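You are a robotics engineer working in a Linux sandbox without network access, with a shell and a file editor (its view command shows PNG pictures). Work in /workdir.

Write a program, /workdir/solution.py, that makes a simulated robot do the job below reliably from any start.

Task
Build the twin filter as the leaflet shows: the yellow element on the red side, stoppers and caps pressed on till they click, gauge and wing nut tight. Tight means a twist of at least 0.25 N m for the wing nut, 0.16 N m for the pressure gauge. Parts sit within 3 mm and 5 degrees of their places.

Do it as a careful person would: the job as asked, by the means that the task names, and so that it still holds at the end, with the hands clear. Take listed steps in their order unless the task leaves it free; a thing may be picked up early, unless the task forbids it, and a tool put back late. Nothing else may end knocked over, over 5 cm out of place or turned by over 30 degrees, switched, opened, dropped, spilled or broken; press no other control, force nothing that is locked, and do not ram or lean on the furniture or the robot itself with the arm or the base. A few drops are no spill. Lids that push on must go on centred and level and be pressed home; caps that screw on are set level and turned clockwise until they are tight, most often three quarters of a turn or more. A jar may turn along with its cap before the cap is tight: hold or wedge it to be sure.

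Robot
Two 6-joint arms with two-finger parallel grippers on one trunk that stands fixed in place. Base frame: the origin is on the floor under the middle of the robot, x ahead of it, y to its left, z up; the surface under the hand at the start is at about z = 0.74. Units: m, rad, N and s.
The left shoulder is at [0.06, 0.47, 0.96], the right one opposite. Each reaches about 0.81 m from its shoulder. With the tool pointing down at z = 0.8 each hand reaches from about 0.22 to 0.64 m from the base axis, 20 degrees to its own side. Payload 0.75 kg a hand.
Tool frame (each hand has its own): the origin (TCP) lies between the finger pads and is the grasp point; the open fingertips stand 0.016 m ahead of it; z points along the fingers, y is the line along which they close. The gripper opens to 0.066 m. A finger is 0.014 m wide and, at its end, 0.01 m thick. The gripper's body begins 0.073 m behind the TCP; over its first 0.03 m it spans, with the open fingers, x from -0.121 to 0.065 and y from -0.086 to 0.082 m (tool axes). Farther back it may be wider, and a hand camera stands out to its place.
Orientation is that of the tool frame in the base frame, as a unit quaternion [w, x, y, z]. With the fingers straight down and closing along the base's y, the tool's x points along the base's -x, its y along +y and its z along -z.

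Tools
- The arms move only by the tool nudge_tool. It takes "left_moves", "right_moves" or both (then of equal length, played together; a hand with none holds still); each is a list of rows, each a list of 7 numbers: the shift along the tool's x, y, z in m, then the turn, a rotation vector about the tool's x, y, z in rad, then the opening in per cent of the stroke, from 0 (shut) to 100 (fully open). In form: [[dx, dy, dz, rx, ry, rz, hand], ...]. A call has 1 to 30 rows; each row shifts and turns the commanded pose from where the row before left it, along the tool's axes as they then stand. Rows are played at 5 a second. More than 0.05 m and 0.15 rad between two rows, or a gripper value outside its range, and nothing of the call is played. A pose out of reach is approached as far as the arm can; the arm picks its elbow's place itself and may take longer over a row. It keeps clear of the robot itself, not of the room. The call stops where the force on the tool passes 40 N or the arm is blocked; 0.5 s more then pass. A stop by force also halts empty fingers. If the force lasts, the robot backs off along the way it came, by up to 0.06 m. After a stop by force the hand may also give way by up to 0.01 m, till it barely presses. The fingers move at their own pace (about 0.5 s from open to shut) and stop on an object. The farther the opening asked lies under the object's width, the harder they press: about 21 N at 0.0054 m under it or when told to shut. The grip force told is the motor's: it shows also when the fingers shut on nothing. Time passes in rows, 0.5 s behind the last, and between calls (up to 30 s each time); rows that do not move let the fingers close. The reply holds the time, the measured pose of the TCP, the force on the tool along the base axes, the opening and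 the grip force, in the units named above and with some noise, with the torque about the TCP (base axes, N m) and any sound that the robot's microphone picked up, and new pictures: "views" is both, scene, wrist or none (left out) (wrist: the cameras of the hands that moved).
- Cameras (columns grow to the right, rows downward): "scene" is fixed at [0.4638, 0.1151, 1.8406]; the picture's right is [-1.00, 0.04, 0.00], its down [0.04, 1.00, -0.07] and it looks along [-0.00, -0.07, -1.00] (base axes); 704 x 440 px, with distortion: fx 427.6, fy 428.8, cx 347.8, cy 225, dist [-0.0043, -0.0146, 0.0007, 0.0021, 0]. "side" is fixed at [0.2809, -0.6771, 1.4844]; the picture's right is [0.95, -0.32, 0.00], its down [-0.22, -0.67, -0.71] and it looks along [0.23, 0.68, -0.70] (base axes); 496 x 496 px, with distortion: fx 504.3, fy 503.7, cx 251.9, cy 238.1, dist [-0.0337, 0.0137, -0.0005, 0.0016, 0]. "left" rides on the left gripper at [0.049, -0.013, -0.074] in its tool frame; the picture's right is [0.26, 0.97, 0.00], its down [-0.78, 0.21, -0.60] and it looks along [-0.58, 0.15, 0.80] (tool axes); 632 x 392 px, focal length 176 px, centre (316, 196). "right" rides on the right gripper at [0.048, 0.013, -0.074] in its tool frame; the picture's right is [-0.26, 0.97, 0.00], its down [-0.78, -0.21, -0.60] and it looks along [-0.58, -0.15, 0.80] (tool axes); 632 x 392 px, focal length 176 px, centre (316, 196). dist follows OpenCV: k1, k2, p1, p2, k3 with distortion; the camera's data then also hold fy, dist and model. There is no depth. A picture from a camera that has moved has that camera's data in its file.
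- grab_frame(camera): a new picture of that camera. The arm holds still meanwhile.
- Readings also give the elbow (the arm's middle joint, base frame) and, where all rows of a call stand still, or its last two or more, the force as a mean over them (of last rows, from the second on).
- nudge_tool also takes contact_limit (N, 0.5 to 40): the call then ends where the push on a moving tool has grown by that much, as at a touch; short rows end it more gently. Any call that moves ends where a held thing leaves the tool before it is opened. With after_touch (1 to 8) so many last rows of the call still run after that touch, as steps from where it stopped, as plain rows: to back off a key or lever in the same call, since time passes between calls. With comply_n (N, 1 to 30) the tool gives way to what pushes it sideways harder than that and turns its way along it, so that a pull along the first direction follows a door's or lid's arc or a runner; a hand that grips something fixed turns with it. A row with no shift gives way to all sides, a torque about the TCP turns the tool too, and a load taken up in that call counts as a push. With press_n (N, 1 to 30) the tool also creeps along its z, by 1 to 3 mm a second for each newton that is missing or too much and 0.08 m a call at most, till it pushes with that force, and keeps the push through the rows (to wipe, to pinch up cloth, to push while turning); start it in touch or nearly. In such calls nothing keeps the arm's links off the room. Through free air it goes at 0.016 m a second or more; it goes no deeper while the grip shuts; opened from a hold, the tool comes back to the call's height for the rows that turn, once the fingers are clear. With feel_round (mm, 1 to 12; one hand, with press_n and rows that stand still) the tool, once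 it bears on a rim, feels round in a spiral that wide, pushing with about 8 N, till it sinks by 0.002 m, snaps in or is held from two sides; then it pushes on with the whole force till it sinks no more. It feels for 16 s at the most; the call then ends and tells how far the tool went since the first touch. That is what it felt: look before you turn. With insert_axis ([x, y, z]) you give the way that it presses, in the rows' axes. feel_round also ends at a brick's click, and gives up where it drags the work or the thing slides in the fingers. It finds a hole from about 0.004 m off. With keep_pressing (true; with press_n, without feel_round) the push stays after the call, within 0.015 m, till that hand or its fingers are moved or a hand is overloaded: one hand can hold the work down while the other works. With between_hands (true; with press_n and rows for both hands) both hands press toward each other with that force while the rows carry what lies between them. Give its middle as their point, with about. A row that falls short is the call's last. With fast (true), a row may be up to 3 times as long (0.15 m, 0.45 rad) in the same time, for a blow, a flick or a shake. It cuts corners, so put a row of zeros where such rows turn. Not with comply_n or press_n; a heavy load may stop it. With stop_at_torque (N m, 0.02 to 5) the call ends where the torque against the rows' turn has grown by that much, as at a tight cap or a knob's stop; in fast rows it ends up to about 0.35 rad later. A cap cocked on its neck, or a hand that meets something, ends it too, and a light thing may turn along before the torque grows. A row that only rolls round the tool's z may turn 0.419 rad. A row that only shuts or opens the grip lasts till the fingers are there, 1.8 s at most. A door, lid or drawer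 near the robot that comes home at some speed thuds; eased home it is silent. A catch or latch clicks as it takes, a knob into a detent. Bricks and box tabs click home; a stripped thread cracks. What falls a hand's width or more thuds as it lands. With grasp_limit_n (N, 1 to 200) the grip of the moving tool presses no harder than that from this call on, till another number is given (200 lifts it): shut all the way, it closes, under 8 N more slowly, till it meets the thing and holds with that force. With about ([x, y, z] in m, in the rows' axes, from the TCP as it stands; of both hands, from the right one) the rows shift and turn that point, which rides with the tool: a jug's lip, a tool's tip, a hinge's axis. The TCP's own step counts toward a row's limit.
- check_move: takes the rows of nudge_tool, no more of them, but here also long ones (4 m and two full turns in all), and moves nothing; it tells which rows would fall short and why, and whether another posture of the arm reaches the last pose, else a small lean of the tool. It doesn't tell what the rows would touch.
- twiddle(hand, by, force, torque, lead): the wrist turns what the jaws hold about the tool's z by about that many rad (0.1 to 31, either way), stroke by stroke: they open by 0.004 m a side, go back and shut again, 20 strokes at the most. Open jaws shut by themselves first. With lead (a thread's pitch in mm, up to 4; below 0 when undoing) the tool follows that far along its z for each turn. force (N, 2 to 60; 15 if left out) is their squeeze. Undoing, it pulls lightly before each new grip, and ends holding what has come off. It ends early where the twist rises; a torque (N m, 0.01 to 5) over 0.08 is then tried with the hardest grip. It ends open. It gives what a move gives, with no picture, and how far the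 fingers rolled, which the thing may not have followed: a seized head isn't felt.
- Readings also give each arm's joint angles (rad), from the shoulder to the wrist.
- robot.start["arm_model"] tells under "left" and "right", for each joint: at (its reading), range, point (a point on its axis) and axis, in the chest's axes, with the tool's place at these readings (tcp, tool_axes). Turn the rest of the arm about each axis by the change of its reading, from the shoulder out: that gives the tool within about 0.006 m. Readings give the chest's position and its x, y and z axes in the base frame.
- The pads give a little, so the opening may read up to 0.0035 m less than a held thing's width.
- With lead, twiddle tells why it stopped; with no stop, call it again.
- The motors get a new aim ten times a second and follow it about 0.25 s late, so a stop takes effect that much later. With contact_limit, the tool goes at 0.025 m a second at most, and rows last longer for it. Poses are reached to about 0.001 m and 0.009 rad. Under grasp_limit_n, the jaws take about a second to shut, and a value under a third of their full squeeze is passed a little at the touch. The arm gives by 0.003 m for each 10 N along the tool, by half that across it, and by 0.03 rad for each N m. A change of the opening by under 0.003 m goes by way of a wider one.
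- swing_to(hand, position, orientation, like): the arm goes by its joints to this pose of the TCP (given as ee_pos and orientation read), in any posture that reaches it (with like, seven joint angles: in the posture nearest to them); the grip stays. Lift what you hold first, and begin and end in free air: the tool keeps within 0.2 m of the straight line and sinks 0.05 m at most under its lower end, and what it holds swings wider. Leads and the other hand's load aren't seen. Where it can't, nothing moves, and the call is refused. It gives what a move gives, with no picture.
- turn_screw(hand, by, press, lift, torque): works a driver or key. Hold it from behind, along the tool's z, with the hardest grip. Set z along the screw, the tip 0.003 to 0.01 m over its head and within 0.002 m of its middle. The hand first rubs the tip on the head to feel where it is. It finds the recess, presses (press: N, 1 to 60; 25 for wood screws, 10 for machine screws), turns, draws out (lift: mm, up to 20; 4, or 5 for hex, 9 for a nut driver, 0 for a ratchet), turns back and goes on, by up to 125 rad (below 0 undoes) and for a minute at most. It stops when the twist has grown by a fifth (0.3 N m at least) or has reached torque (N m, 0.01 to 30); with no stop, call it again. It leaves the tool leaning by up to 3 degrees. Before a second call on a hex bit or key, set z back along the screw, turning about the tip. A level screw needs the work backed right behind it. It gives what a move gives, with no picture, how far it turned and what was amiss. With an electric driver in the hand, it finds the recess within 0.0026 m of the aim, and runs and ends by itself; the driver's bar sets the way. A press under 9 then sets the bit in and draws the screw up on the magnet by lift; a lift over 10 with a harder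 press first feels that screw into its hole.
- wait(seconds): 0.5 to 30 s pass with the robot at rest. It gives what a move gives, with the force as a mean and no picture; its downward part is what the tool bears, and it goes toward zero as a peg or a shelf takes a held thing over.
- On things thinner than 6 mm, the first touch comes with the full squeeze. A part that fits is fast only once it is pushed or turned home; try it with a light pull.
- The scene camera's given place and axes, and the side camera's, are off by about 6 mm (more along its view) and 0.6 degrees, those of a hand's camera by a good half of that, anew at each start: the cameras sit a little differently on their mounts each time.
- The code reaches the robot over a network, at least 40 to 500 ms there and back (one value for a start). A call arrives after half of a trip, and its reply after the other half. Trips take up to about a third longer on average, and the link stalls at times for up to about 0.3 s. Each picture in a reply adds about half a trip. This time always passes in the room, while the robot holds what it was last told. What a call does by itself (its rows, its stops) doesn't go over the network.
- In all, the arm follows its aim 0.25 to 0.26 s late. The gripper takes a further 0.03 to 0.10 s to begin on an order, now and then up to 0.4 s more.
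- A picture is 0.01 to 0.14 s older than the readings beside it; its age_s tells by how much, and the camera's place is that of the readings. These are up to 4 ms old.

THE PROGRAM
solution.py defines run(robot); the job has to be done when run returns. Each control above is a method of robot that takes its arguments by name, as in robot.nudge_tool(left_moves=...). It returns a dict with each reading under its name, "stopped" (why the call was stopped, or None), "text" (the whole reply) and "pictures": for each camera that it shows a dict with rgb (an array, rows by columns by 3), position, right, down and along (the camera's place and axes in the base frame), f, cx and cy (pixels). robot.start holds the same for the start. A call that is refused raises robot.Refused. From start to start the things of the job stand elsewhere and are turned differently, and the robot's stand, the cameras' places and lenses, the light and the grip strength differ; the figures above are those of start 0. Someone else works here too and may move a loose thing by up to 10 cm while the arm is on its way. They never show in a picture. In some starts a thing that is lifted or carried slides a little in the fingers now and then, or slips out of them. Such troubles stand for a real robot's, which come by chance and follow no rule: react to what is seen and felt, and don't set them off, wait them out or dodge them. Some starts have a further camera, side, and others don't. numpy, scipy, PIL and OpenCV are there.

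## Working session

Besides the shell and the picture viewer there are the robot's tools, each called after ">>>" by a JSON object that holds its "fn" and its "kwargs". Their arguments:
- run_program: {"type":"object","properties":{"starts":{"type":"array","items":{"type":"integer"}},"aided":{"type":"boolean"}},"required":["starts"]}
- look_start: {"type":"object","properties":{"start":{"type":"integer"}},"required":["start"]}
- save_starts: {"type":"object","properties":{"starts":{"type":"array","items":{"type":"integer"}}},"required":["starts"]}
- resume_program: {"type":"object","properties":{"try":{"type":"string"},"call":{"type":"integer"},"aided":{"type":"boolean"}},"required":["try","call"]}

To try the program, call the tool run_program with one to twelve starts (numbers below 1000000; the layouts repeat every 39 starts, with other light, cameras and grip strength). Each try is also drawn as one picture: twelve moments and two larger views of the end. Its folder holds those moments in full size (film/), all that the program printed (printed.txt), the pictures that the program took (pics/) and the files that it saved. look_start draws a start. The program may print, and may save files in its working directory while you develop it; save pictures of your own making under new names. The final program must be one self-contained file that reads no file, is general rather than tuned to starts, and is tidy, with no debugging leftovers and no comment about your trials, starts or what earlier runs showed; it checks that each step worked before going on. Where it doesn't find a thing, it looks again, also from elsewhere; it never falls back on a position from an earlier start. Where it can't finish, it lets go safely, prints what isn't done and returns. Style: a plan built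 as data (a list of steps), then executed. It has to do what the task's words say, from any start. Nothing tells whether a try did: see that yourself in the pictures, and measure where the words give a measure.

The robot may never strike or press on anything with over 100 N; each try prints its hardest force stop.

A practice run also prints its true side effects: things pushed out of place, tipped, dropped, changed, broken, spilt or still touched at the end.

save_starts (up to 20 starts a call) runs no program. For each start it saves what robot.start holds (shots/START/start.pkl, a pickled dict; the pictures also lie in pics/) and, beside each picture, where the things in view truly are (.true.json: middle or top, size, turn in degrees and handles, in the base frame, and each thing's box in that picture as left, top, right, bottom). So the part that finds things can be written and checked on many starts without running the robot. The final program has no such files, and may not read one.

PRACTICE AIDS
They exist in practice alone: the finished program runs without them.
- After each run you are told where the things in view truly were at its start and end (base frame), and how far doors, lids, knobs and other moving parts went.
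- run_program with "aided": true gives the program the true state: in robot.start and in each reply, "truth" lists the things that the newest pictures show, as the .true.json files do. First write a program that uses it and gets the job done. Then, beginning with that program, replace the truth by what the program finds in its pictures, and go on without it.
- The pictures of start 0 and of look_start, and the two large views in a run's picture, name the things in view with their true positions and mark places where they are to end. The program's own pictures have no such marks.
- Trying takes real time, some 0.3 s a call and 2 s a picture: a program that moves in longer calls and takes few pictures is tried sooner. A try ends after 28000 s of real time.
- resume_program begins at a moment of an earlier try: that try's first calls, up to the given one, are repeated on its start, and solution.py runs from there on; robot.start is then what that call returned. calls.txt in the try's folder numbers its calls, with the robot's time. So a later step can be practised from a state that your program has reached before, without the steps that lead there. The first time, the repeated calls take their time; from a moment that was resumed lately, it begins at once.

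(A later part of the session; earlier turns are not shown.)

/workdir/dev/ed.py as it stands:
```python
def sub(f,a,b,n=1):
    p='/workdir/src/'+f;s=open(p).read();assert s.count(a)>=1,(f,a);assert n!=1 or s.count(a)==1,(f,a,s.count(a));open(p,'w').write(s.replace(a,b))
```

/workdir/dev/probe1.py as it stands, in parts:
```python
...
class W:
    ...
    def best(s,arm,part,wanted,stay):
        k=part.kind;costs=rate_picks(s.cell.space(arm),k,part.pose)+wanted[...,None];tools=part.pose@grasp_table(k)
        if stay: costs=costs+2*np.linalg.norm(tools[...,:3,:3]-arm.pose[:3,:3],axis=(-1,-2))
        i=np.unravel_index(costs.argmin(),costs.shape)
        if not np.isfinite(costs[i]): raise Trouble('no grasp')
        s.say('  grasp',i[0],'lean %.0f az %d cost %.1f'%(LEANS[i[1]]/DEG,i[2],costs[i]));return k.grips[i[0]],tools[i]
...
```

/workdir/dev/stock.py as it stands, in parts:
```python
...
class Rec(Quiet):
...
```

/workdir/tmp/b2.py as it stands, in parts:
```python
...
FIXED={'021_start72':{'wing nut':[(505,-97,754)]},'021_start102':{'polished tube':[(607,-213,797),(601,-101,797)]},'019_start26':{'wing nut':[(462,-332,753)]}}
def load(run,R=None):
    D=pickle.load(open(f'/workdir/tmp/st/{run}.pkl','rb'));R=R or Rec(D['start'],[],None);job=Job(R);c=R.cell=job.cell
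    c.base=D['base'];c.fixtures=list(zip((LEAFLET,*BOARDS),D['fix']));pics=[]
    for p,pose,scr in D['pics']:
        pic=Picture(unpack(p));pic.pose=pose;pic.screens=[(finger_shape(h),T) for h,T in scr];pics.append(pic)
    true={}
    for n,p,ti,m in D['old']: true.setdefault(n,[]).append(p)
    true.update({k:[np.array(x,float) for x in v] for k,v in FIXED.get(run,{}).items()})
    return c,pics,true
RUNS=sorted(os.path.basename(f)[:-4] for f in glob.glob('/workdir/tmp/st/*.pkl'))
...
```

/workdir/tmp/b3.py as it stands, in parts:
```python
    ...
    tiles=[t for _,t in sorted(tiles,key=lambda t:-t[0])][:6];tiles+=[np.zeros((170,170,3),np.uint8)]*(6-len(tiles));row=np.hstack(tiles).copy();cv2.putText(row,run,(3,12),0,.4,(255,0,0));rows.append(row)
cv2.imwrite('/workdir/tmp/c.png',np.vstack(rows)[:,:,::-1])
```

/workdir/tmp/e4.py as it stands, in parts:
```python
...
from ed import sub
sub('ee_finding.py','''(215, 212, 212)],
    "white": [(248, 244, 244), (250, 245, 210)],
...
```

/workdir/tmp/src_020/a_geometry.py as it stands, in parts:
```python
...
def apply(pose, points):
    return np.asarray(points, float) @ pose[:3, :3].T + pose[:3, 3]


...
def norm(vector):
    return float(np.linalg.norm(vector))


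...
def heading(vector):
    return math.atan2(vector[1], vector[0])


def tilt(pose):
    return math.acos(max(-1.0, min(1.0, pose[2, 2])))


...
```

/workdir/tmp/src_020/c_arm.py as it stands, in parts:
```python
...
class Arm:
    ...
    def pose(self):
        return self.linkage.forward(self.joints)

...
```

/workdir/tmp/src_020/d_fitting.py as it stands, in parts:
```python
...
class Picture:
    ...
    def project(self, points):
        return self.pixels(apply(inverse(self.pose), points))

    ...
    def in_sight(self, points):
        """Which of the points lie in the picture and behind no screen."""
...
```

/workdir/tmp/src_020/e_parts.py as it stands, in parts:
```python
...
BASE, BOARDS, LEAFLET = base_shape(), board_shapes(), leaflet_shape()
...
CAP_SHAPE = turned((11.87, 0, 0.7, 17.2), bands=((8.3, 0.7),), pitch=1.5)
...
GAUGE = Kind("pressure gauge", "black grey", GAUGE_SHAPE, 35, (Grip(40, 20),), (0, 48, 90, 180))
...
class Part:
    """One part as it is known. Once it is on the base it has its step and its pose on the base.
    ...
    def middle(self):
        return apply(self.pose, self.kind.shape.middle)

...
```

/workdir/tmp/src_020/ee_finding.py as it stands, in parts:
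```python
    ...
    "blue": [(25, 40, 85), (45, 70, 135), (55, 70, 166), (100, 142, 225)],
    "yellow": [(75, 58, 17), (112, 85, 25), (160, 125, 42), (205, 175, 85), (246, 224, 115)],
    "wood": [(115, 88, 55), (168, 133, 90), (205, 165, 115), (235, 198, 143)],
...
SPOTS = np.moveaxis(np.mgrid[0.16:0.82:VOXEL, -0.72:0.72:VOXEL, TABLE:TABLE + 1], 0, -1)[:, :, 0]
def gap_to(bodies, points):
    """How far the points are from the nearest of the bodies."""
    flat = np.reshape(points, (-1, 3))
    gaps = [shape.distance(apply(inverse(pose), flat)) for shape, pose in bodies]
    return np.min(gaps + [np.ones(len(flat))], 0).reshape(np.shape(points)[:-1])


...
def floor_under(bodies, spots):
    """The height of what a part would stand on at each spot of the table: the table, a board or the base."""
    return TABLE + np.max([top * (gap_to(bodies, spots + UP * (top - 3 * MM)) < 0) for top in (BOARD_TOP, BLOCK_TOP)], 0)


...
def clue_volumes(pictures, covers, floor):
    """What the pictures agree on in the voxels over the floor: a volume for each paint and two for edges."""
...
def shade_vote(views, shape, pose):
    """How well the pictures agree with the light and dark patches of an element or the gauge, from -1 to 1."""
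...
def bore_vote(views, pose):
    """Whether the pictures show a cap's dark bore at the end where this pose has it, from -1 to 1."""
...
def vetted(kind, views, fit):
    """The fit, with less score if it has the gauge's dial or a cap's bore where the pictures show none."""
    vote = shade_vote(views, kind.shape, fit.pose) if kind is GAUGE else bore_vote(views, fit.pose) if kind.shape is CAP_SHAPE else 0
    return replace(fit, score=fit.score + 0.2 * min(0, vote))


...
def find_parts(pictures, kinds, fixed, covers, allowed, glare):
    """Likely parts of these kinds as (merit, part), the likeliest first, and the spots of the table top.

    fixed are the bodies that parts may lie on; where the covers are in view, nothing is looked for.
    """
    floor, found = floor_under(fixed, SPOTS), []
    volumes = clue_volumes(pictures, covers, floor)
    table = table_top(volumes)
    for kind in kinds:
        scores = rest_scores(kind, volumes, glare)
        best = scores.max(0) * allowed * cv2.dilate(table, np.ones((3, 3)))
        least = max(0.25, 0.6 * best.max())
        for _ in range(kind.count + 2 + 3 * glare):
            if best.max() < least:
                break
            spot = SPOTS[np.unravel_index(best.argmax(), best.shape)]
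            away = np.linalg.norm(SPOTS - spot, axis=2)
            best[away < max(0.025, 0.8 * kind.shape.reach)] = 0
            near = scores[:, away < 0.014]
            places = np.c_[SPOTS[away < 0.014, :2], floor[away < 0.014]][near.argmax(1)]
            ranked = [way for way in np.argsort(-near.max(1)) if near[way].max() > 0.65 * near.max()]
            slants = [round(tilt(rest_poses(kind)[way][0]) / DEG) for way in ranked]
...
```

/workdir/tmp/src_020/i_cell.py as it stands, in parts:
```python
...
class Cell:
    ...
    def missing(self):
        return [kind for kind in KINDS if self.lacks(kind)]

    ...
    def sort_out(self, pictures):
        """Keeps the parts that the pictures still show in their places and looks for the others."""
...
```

```bash
cd /workdir/dev; cat ed.py; python - <<'E'
from ed import sub
sub('ee_finding.py','''"yellow": [(75, 58, 17), (112, 85, 25), (160, 125, 42), (205, 175, 85), (246, 224, 115)],''','''"yellow": [(55, 58, 20), (80, 84, 32), (112, 114, 52), (75, 58, 17), (112, 85, 25), (160, 125, 42), (205, 175, 85),
               (246, 224, 115)],''')
sub('ee_finding.py','''    fixed are the bodies that parts may lie on; where the covers are in view, nothing is looked for.
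    """
    floor, found = floor_under(fixed, SPOTS), []
    volumes = clue_volumes(pictures, covers, floor)
''','''    fixed are the bodies that parts may lie on. Where the covers are in view, nothing is looked for,
    but tall parts show in front of the leaflet. The fewer the kinds, the more spots are tried for each.
    """
    floor, found = floor_under(fixed, SPOTS), []
    volumes = clue_volumes(pictures, [body for body in covers if body[0] is not LEAFLET], floor)
''')
sub('ee_finding.py','''        least = max(0.25, 0.6 * best.max())
        for _ in range(kind.count + 2 + 3 * glare):
''','''        least = max(0.18, 0.5 * best.max())
        for _ in range(kind.count + 2 + 6 // len(kinds)):
''')
sub('ee_finding.py','''    vote = shade_vote(views, kind.shape, fit.pose) if kind is GAUGE else bore_vote(views, fit.pose) if kind.shape is CAP_SHAPE else 0
    return replace(fit, score=fit.score + 0.2 * min(0, vote))
''','''    if kind is not GAUGE and kind.shape is not CAP_SHAPE:
        return fit
    vote = shade_vote(views, kind.shape, fit.pose) if kind is GAUGE else bore_vote(views, fit.pose)
    return replace(fit, score=fit.score + 0.2 * min(0, vote))
''')
E
cat > ../tmp/b5.py <<'E'
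"""whole first stock taking on the cached sets"""
import sys; sys.path[:0]=['/workdir/tmp']
from b2 import *
for run in (RUNS[int(sys.argv[1])::2] if sys.argv[1] in '01' else sys.argv[1:]):
    c,pics,true=load(run);t=time.process_time();c.sort_out(pics);O=c.robot.out
    bad=[o[:4] for o in O if not any(norm(p-o[2])<5 for p in true.get(o[0],[]))]
    print(run,'%.0fs'%(time.process_time()-t),[k.name for k in c.missing()],sorted((o[1],o[0].split()[-1]) for o in O)[:2],'NEW' if bad else '',*bad,flush=True)
E
(timeout 570 python ../tmp/b5.py 0 > ../tmp/o0.txt & timeout 570 python ../tmp/b5.py 1 > ../tmp/o1.txt; wait); sort ../tmp/o0.txt ../tmp/o1.txt
```

```text
def sub(f,a,b,n=1):
    p='/workdir/src/'+f;s=open(p).read();assert s.count(a)>=1,(f,a);assert n!=1 or s.count(a)==1,(f,a,s.count(a));open(p,'w').write(s.replace(a,b))
018_start107 41s [] [('0.82', 'nut'), ('0.91', 'tube')] 
018_start40 43s [] [('0.83', 'nut'), ('0.89', 'tube')] 
018_start42 48s [] [('0.76', 'nut'), ('0.78', 'tube')] 
018_start43 47s [] [('0.84', 'nut'), ('0.88', 'tube')] 
018_start45 46s [] [('0.85', 'tube'), ('0.87', 'tube')] 
018_start49 42s [] [('0.84', 'nut'), ('0.91', 'tube')] 
018_start50 48s [] [('0.83', 'tube'), ('0.84', 'tube')] 
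018_start52 42s [] [('0.79', 'tube'), ('0.82', 'tube')] 
018_start53 58s [] [('0.84', 'tube'), ('0.89', 'tube')] 
018_start78 46s [] [('0.81', 'tube'), ('0.82', 'nut')] 
019_start15 42s [] [('0.83', 'tube'), ('0.87', 'tube')] 
019_start17 47s [] [('0.85', 'nut'), ('0.85', 'tube')] 
019_start19 41s [] [('0.71', 'tube'), ('0.76', 'tube')] NEW ('polished tube', '0.71', [638.0, -51.0, 797.0], 'tilt 1')
019_start20 49s [] [('0.78', 'nut'), ('0.80', 'tube')] 
019_start21 48s [] [('0.75', 'tube'), ('0.76', 'nut')] 
019_start22 43s [] [('0.87', 'tube'), ('0.90', 'tube')] 
019_start23 41s [] [('0.89', 'nut'), ('0.92', 'tube')] 
019_start25 46s [] [('0.83', 'tube'), ('0.86', 'nut')] 
019_start26 39s [] [('0.75', 'nut'), ('0.95', 'tube')] NEW ('wing nut', '0.75', [354.0, 251.0, 756.0], 'tilt 91')
019_start28 49s [] [('0.89', 'tube'), ('0.91', 'nut')] 
021_start102 41s [] [('0.73', 'tube'), ('0.75', 'tube')] NEW ('tube lid', '1.18', [799.0, 89.0, 767.0], 'tilt 90')
021_start146 45s [] [('0.82', 'tube'), ('0.86', 'tube')] 
021_start57 34s [] [('0.89', 'nut'), ('0.90', 'tube')] 
```

```bash
cd /workdir/dev; cat > ../tmp/b6.py <<'E'
import sys; sys.path[:0]=['/workdir/tmp']
from b2 import *
rows=[]
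for a in sys.argv[1:]:
    run,*P=a.split(',');c,pics,true=load(run);P=np.array(P,float)*1e-3;tiles=[];R=.06
    print(run,true['tube lid'],true['wing nut'],[(T[:2,3]*1e3).round() for _,T in c.fixtures],heading(c.fixtures[0][1][:3,0])/DEG)
    for p in pics:
        u,v=p.project(P).round().astype(int);d=norm(p.pose[:3,3]-P)
        if 0<u<p.width and 0<v<p.height and p.in_sight(P[None])[0]:
            h=int(max(10,R/d*p.focal[0]));im=cv2.copyMakeBorder(p.rgb,h,h,h,h,0)[v:v+2*h,u:u+2*h];tiles.append((h,cv2.resize(im,(170,170),interpolation=cv2.INTER_CUBIC)))
    tiles=[t for _,t in sorted(tiles,key=lambda t:-t[0])][:6];tiles+=[np.zeros((170,170,3),np.uint8)]*(6-len(tiles));row=np.hstack(tiles).copy();cv2.putText(row,run,(3,12),0,.4,(255,0,0));rows.append(row)
cv2.imwrite('/workdir/tmp/c.png',np.vstack(rows)[:,:,::-1])
E
python ../tmp/b6.py 021_start102,799,89,767 019_start26,354,251,756 021_start72,301,332,758
```

```text
021_start102 [array([ 520., -482.,  755.]), array([ 641., -461.,  754.])] [array([ 389., -567.,  753.])] [array([ 664., -132.]), array([328.,  96.]), array([ 330., -406.])] -89.44164009306765
019_start26 [array([617., -22., 755.]), array([ 625., -299.,  754.])] [array([ 462., -332.,  753.])] [array([681.,  88.]), array([321., 303.]), array([ 325., -209.])] -91.01438378285836
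021_start72 [array([ 549., -271.,  754.]), array([ 648., -286.,  754.])] [array([505., -97., 754.])] [array([737.,  -4.]), array([346., 296.]), array([ 342., -224.])] -87.04510076651817
```

View /workdir/tmp/c.png

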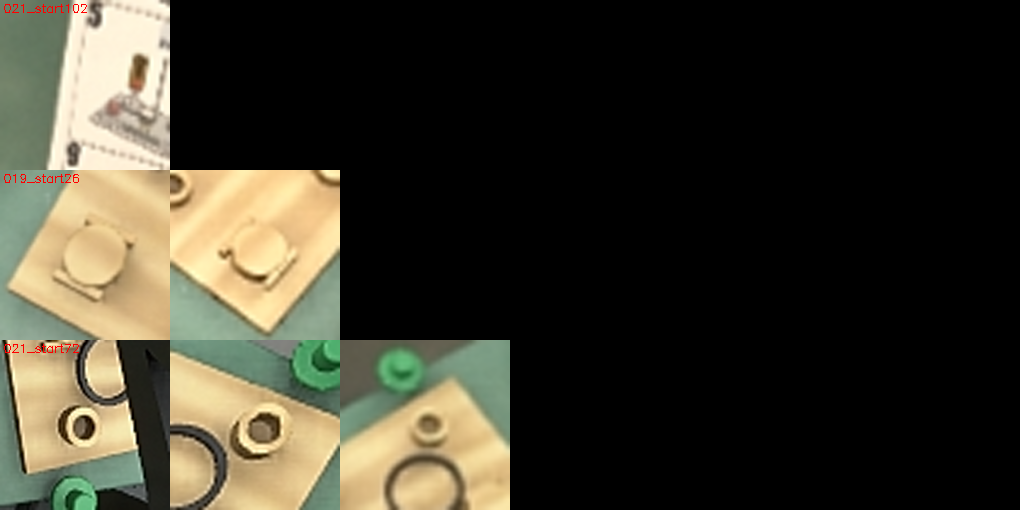

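```bash
cd /workdir/dev; cat > ../tmp/b7.py <<'E'
"""keep every candidate of the first stock taking"""
import sys; sys.path[:0]=['/workdir/tmp']
from b2 import *
_as=F.as_part
def as_part(kind,views,fit):
    p=_as(kind,views,fit);p.fit=(fit.score,fit.count);return p
F.as_part=as_part
class R3(Rec):
    def found(s,merit,part,take,least):
        Rec.found(s,merit,part,take,least);s.all.append((ALL.index(part.kind),merit,part.pose,part.fit,take,least))
for run in (RUNS[int(sys.argv[1])::2] if sys.argv[1] in '01' else sys.argv[1:]):
    D=pickle.load(open(f'/workdir/tmp/st/{run}.pkl','rb'));R=R3(D['start'],[],None);R.all=[]
    c,pics,true=load(run,R);c.sort_out(pics)
    pickle.dump(R.all,open(f'/workdir/tmp/st/{run}.cand','wb'))
E
(python ../tmp/b7.py 0 & python ../tmp/b7.py 1; wait) > ../tmp/o0.txt 2>&1; cat ../tmp/o0.txt
```

```text
(no output)
```

```bash
cd /workdir/dev; ls ../tmp/st/*.cand | wc -l; cat > ../tmp/b8.py <<'E'
import sys; sys.path[:0]=['/workdir/tmp']
from b2 import *
FIXED['019_start19']={'polished tube':[(503,349,797),(638,-51,797)]}
T,Fa=[],[]
for run in RUNS:
    D=pickle.load(open(f'/workdir/tmp/st/{run}.pkl','rb'));true={}
    for n,p,ti,m in D['old']: true.setdefault(n,[]).append(p)
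    true.update({k:[np.array(x,float) for x in v] for k,v in FIXED.get(run,{}).items()})
    boards=list(zip(BOARDS,D['fix'][1:]));seen=set()
    for k,merit,pose,(score,count),take,least in pickle.load(open(f'/workdir/tmp/st/{run}.cand','rb')):
        p=Part(ALL[k],pose,None);core=.85*apply(pose,p.kind.shape.points)+.15*p.middle;sunk=(gap_to(boards,core)<0).mean()
        ok=any(norm(t-p.middle*1e3)<6 for t in true[p.kind.name]);other=any(norm(t-p.middle*1e3)<35+p.kind.shape.reach*500 for n,v in true.items() for t in v)
        row=(round(merit,2),p.kind.name.split()[-1],round(score,2),round(count/len(p.kind.shape.points),2),round(sunk,2),(p.middle*1e3).round().tolist(),round(tilt(pose)/DEG),run,least,'near board'*int(gap_to(boards,p.middle[None]*(1,1,0)+UP*(TABLE+.004))[0]<.01))
        key=(k,tuple((p.middle/.02).round()))
        if ok and take: T.append(row)
        elif not ok and not other and merit>.6 and key not in seen: Fa.append(row);seen.add(key)
print('true, least count');[print(r) for r in sorted(T,key=lambda r:r[3])[:5]]
print('true, most sunk');[print(r) for r in sorted(T,key=lambda r:-r[4])[:8]]
print('true, least score');[print(r) for r in sorted(T,key=lambda r:r[2])[:8]]
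print('false',len(Fa));[print(r) for r in sorted(Fa,key=lambda r:-r[0])[:40]]
E
python ../tmp/b8.py | sed 's/np.float[0-9]*//g'
```

```text
30
true, least count
((1.13), 'stopper', 0.63, 1.27, (0.0), [521.0, 394.0, 755.0], 1, '018_start49', 0.9, '')
((1.03), 'stopper', 0.66, 1.28, (0.0), [243.0, 345.0, 763.0], 3, '018_start40', 0.9, 'near board')
((1.11), 'stopper', 0.6, 1.31, (0.0), [480.0, 358.0, 754.0], 1, '018_start53', 0.9, '')
((0.86), 'nut', 0.7, 1.35, (0.0), [255.0, -36.0, 753.0], 1, '019_start25', 0.7, '')
((1.06), 'stopper', 0.6, 1.38, (0.0), [225.0, 385.0, 756.0], 3, '019_start23', 0.9, '')
true, most sunk
((1.16), 'ring', 0.66, 2.58, (0.35), [358.0, 234.0, 757.0], 11, '019_start15', 0.9, 'near board')
((1.2), 'ring', 0.76, 2.09, (0.28), [325.0, 188.0, 750.0], 1, '021_start71', 0.9, 'near board')
((1.19), 'yoke', 0.68, 3.06, (0.27), [355.0, -288.0, 753.0], 5, '019_start21', 0.9, 'near board')
((1.2), 'ring', 0.68, 2.81, (0.18), [360.0, 144.0, 759.0], 1, '019_start15', 0.9, 'near board')
((1.19), 'ring', 0.74, 2.07, (0.12), [252.0, 351.0, 746.0], 9, '018_start49', 0.9, '')
((1.19), 'ring', 0.74, 2.76, (0.1), [251.0, 245.0, 746.0], 9, '019_start25', 0.9, '')
((1.13), 'ring', 0.69, 2.72, (0.1), [277.0, 127.0, 746.0], 8, '021_start87', 0.9, '')
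((1.0), 'stopper', 0.57, 1.9, (0.06), [320.0, 383.0, 758.0], 0, '021_start75', 0.9, 'near board')
true, least score
((0.71), 'tube', 0.42, 1.85, (0.0), [638.0, -51.0, 797.0], 1, '019_start19', 0.7, '')
((0.83), 'stopper', 0.44, 3.53, (0.0), [459.0, 205.0, 755.0], 1, '021_start73', 0.7, '')
((0.76), 'tube', 0.45, 1.6, (0.0), [503.0, 349.0, 797.0], 0, '019_start19', 0.7, '')
((0.75), 'tube', 0.45, 2.81, (0.0), [609.0, -130.0, 797.0], 1, '019_start21', 0.7, '')
((0.73), 'tube', 0.45, 3.1, (0.0), [601.0, -102.0, 797.0], 0, '021_start102', 0.7, '')
((0.78), 'tube', 0.46, 3.83, (0.0), [606.0, -250.0, 797.0], 0, '019_start21', 0.7, '')
((0.81), 'tube', 0.47, 2.44, (0.0), [650.0, 130.0, 797.0], 0, '018_start78', 0.7, '')
((0.75), 'tube', 0.47, 3.95, (0.0), [606.0, -213.0, 797.0], 0, '021_start102', 0.7, '')
false 107
((1.18), 'lid', 0.88, 0.04, (0.0), [799.0, 89.0, 767.0], 90, '021_start102', 0.9, '')
((1.06), 'lid', 0.75, 0.35, (0.0), [761.0, 288.0, 767.0], 91, '021_start57', 0.9, '')
((0.99), 'cap', 0.57, 2.28, (0.0), [603.0, -106.0, 752.0], 89, '018_start78', 0.9, '')
((0.99), 'cap', 0.57, 3.65, (0.0), [352.0, -224.0, 758.0], 5, '019_start26', 0.9, 'near board')
((0.96), 'cap', 0.58, 5.56, (0.0), [421.0, -190.0, 754.0], 73, '021_start72', 0.9, '')
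((0.95), 'cap', 0.54, 5.5, (0.0), [408.0, -419.0, 752.0], 88, '021_start146', 0.9, '')
((0.95), 'cap', 0.52, 3.44, (0.0), [370.0, -402.0, 748.0], 1, '021_start57', 0.9, '')
((0.93), 'cap', 0.52, 3.75, (0.27), [427.0, -211.0, 753.0], 4, '018_start40', 0.9, 'near board')
((0.93), 'cap', 0.55, 2.96, (0.0), [472.0, -483.0, 748.0], 1, '021_start57', 0.9, '')
((0.92), 'cap', 0.49, 4.79, (0.0), [377.0, -293.0, 761.0], 91, '018_start107', 0.9, 'near board')
((0.92), 'cap', 0.53, 2.11, (0.22), [260.0, -367.0, 756.0], 8, '018_start52', 0.9, 'near board')
((0.92), 'cap', 0.53, 2.8, (0.04), [354.0, -353.0, 760.0], 80, '019_start21', 0.9, 'near board')
((0.91), 'cap', 0.51, 5.44, (0.0), [358.0, -379.0, 752.0], 86, '018_start49', 0.9, '')
((0.91), 'cap', 0.48, 3.65, (0.0), [282.0, -169.0, 756.0], 1, '019_start23', 0.9, 'near board')
((0.91), 'cap', 0.52, 2.81, (0.0), [392.0, -204.0, 758.0], 6, '021_start41', 0.9, 'near board')
((0.9), 'cap', 0.52, 4.94, (0.0), [424.0, -351.0, 752.0], 0, '018_start43', 0.9, '')
((0.9), 'cap', 0.53, 2.46, (0.0), [401.0, -357.0, 768.0], 78, '018_start53', 0.9, 'near board')
((0.9), 'cap', 0.46, 4.36, (0.0), [269.0, -169.0, 750.0], 6, '019_start19', 0.9, '')
((0.9), 'cap', 0.5, 4.58, (0.0), [392.0, -204.0, 760.0], 16, '019_start19', 0.9, 'near board')
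((0.89), 'cap', 0.48, 4.21, (0.0), [401.0, -423.0, 752.0], 87, '018_start107', 0.9, '')
((0.89), 'cap', 0.49, 2.54, (0.23), [370.0, -73.0, 763.0], 3, '019_start20', 0.9, 'near board')
((0.89), 'cap', 0.57, 3.85, (0.0), [477.0, -213.0, 749.0], 2, '019_start28', 0.9, '')
((0.88), 'cap', 0.47, 3.38, (0.0), [456.0, -437.0, 751.0], 0, '018_start42', 0.9, '')
((0.88), 'cap', 0.47, 3.92, (0.0), [437.0, -378.0, 748.0], 1, '018_start50', 0.9, '')
((0.88), 'cap', 0.51, 3.73, (0.0), [386.0, -386.0, 753.0], 81, '018_start52', 0.9, '')
((0.88), 'cap', 0.5, 3.83, (0.0), [486.0, -177.0, 748.0], 1, '019_start15', 0.9, '')
((0.88), 'cap', 0.5, 5.64, (0.0), [481.0, -221.0, 749.0], 2, '019_start26', 0.9, '')
((0.88), 'cap', 0.52, 4.35, (0.0), [549.0, -203.0, 748.0], 1, '021_start72', 0.9, '')
((0.87), 'cap', 0.48, 4.62, (0.0), [401.0, -338.0, 748.0], 1, '018_start40', 0.9, '')
((0.87), 'cap', 0.5, 3.62, (0.1), [489.0, -162.0, 760.0], 10, '018_start78', 0.9, 'near board')
((0.87), 'cap', 0.5, 3.28, (0.0), [491.0, -46.0, 748.0], 1, '019_start15', 0.9, '')
((0.87), 'cap', 0.5, 3.38, (0.0), [442.0, -346.0, 757.0], 77, '019_start22', 0.9, '')
((0.87), 'cap', 0.45, 4.31, (0.04), [376.0, -293.0, 759.0], 98, '021_start146', 0.9, 'near board')
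((0.86), 'cap', 0.46, 4.45, (0.0), [581.0, -458.0, 754.0], 89, '018_start42', 0.9, '')
((0.86), 'cap', 0.49, 4.84, (0.0), [564.0, -302.0, 749.0], 2, '018_start45', 0.9, '')
((0.86), 'cap', 0.44, 4.98, (0.0), [357.0, -221.0, 752.0], 2, '019_start21', 0.9, '')
((0.86), 'cap', 0.51, 5.9, (0.03), [402.0, -217.0, 765.0], 81, '019_start23', 0.9, 'near board')
((0.85), 'cap', 0.48, 4.62, (0.0), [282.0, -311.0, 754.0], 89, '018_start53', 0.9, '')
((0.85), 'cap', 0.43, 4.99, (0.0), [546.0, -404.0, 752.0], 90, '021_start102', 0.9, '')
((0.85), 'cap', 0.46, 4.11, (0.0), [341.0, -472.0, 749.0], 2, '021_start71', 0.9, '')
```

```bash
cd /workdir/dev; sed -i "s/key=lambda r:-r\[0\])\[:40\]\]/key=lambda r:-r[0]) if r[1]!='cap']/" ../tmp/b8.py; echo "print('true nuts');[print(r) for r in sorted(T,key=lambda r:r[0]) if r[1]=='nut' and (r[0]<.8 or r[-1])]" >> ../tmp/b8.py; python ../tmp/b8.py | sed 's/np.float[0-9]*//g' | sed -n '/^false/,$p'
```

```text
false 107
((1.18), 'lid', 0.88, 0.04, (0.0), [799.0, 89.0, 767.0], 90, '021_start102', 0.9, '')
((1.06), 'lid', 0.75, 0.35, (0.0), [761.0, 288.0, 767.0], 91, '021_start57', 0.9, '')
((0.77), 'lid', 0.41, 0.87, (0.0), [538.0, 415.0, 755.0], 158, '019_start19', 0.9, '')
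((0.75), 'gauge', 0.4, 0.63, (0.0), [538.0, 420.0, 756.0], 48, '019_start19', 0.9, '')
((0.75), 'nut', 0.64, 0.46, (0.64), [354.0, 251.0, 756.0], 91, '019_start26', 0.7, 'near board')
((0.74), 'nut', 0.59, 0.29, (0.74), [324.0, 245.0, 756.0], 95, '019_start17', 0.7, 'near board')
((0.74), 'lid', 0.41, 1.46, (0.0), [701.0, -14.0, 769.0], 88, '021_start146', 0.9, '')
((0.73), 'lid', 0.43, 0.19, (0.0), [803.0, -191.0, 767.0], 90, '018_start107', 0.9, '')
((0.73), 'yoke', 0.52, 0.9, (0.0), [833.0, -573.0, 764.0], 4, '018_start52', 0.9, '')
((0.73), 'ring', 0.48, 0.88, (0.0), [540.0, 421.0, 750.0], 16, '019_start19', 0.9, '')
((0.71), 'lid', 0.39, 1.34, (0.0), [656.0, 225.0, 766.0], 93, '019_start20', 0.7, '')
((0.71), 'lid', 0.41, 0.75, (0.0), [707.0, -110.0, 766.0], 89, '019_start26', 0.9, '')
((0.7), 'gauge', 0.37, 1.45, (0.0), [397.0, 159.0, 762.0], 87, '018_start45', 0.9, 'near board')
((0.7), 'lid', 0.37, 1.45, (0.0), [750.0, -97.0, 768.0], 89, '019_start22', 0.9, '')
((0.7), 'yoke', 0.5, 2.3, (0.0), [845.0, -447.0, 764.0], 1, '019_start23', 0.9, '')
((0.7), 'lid', 0.38, 2.14, (0.0), [716.0, 149.0, 768.0], 87, '021_start57', 0.9, '')
((0.69), 'lid', 0.36, 2.21, (0.0), [375.0, 99.0, 778.0], 85, '019_start15', 0.9, 'near board')
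((0.69), 'lid', 0.32, 2.12, (0.0), [682.0, -81.0, 767.0], 90, '019_start17', 0.9, '')
((0.69), 'lid', 0.36, 1.12, (0.0), [639.0, -69.0, 767.0], 91, '021_start71', 0.9, '')
((0.69), 'lid', 0.37, 0.21, (0.0), [790.0, 84.0, 767.0], 91, '021_start73', 0.9, '')
((0.68), 'nut', 0.52, 0.04, (0.0), [434.0, 481.0, 748.0], 114, '018_start78', 0.7, '')
((0.68), 'lid', 0.31, 2.45, (0.0), [678.0, -50.0, 768.0], 88, '019_start17', 0.9, '')
((0.68), 'lid', 0.38, 1.11, (0.0), [689.0, -75.0, 767.0], 91, '019_start26', 0.9, '')
((0.68), 'lid', 0.35, 1.69, (0.0), [742.0, -77.0, 768.0], 89, '019_start28', 0.9, '')
((0.67), 'gauge', 0.35, 1.01, (0.0), [190.0, 565.0, 761.0], 90, '021_start73', 0.9, '')
((0.66), 'lid', 0.35, 1.68, (0.0), [739.0, -54.0, 768.0], 90, '018_start50', 0.9, '')
((0.66), 'lid', 0.3, 2.07, (0.0), [649.0, 198.0, 766.0], 92, '019_start20', 0.9, '')
((0.65), 'nut', 0.44, 1.54, (0.51), [348.0, 463.0, 757.0], 98, '018_start40', 0.9, 'near board')
((0.65), 'lid', 0.31, 3.01, (0.0), [651.0, 128.0, 768.0], 87, '018_start40', 0.9, '')
((0.65), 'tube', 0.44, 0.77, (0.0), [779.0, -216.0, 766.0], 91, '018_start78', 0.7, '')
((0.65), 'ring', 0.39, 2.39, (0.0), [606.0, 322.0, 751.0], 17, '019_start28', 0.9, '')
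((0.65), 'nut', 0.47, 1.19, (0.68), [331.0, 243.0, 757.0], 103, '021_start41', 0.7, 'near board')
((0.65), 'tube', 0.43, 0.44, (0.0), [778.0, 61.0, 769.0], 88, '021_start73', 0.7, '')
((0.64), 'nut', 0.51, 1.11, (0.48), [367.0, 243.0, 756.0], 108, '018_start43', 0.7, 'near board')
((0.64), 'nut', 0.5, 1.5, (0.63), [395.0, 194.0, 758.0], 89, '018_start53', 0.7, 'near board')
((0.64), 'lid', 0.32, 1.17, (0.0), [665.0, -70.0, 767.0], 91, '019_start23', 0.9, '')
((0.63), 'nut', 0.47, 1.26, (0.53), [365.0, 154.0, 759.0], 83, '018_start43', 0.7, 'near board')
((0.63), 'lid', 0.33, 2.02, (0.0), [648.0, 187.0, 766.0], 92, '021_start41', 0.9, '')
((0.63), 'lid', 0.31, 1.77, (0.0), [688.0, -216.0, 767.0], 90, '021_start73', 0.9, '')
((0.62), 'lid', 0.26, 1.19, (0.0), [755.0, -201.0, 766.0], 92, '018_start78', 0.9, '')
((0.62), 'tube', 0.43, 2.0, (0.16), [453.0, 331.0, 766.0], 99, '018_start78', 0.7, 'near board')
((0.62), 'ring', 0.41, 1.42, (0.4), [366.0, -81.0, 755.0], 36, '019_start20', 0.9, 'near board')
((0.62), 'gauge', 0.31, 2.64, (0.0), [445.0, 163.0, 771.0], 89, '019_start21', 0.9, 'near board')
((0.62), 'lid', 0.3, 0.77, (0.0), [793.0, 161.0, 767.0], 89, '021_start77', 0.9, '')
((0.62), 'nut', 0.48, 1.24, (0.45), [347.0, 336.0, 758.0], 88, '021_start77', 0.7, 'near board')
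((0.61), 'tube', 0.43, 0.11, (0.0), [783.0, -305.0, 798.0], 0, '018_start52', 0.7, '')
((0.61), 'nut', 0.37, 0.64, (0.0), [797.0, -259.0, 748.0], 114, '018_start53', 0.78, '')
((0.61), 'lid', 0.27, 2.29, (0.0), [652.0, 122.0, 767.0], 90, '019_start20', 0.9, '')
((0.61), 'tube', 0.43, 1.27, (0.0), [760.0, -111.0, 766.0], 90, '019_start22', 0.7, '')
((0.61), 'lid', 0.27, 1.9, (0.0), [649.0, -17.0, 767.0], 90, '021_start77', 0.9, '')
((0.61), 'tube', 0.4, 2.95, (0.05), [326.0, 234.0, 776.0], 80, '021_start77', 0.7, 'near board')
((0.6), 'lid', 0.29, 1.46, (0.0), [659.0, 304.0, 767.0], 90, '019_start20', 0.7, '')
true nuts
((0.76), 'nut', 0.55, 3.56, (0.0), [399.0, -408.0, 763.0], 7, '018_start42', 0.7, 'near board')
((0.76), 'nut', 0.56, 3.79, (0.0), [309.0, -253.0, 761.0], 0, '019_start21', 0.7, 'near board')
((0.78), 'nut', 0.61, 2.58, (0.0), [282.0, -126.0, 764.0], 3, '019_start20', 0.7, 'near board')
((0.82), 'nut', 0.6, 3.17, (0.0), [415.0, -140.0, 762.0], 1, '018_start78', 0.7, 'near board')
((0.83), 'nut', 0.65, 2.89, (0.0), [313.0, -116.0, 762.0], 0, '018_start40', 0.7, 'near board')
((0.84), 'nut', 0.63, 3.08, (0.0), [246.0, -376.0, 762.0], 1, '018_start43', 0.7, 'near board')
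((0.89), 'nut', 0.64, 2.53, (0.0), [392.0, -247.0, 763.0], 0, '018_start45', 0.7, 'near board')
((0.89), 'nut', 0.66, 3.05, (0.0), [309.0, -368.0, 763.0], 0, '021_start57', 0.7, 'near board')
```

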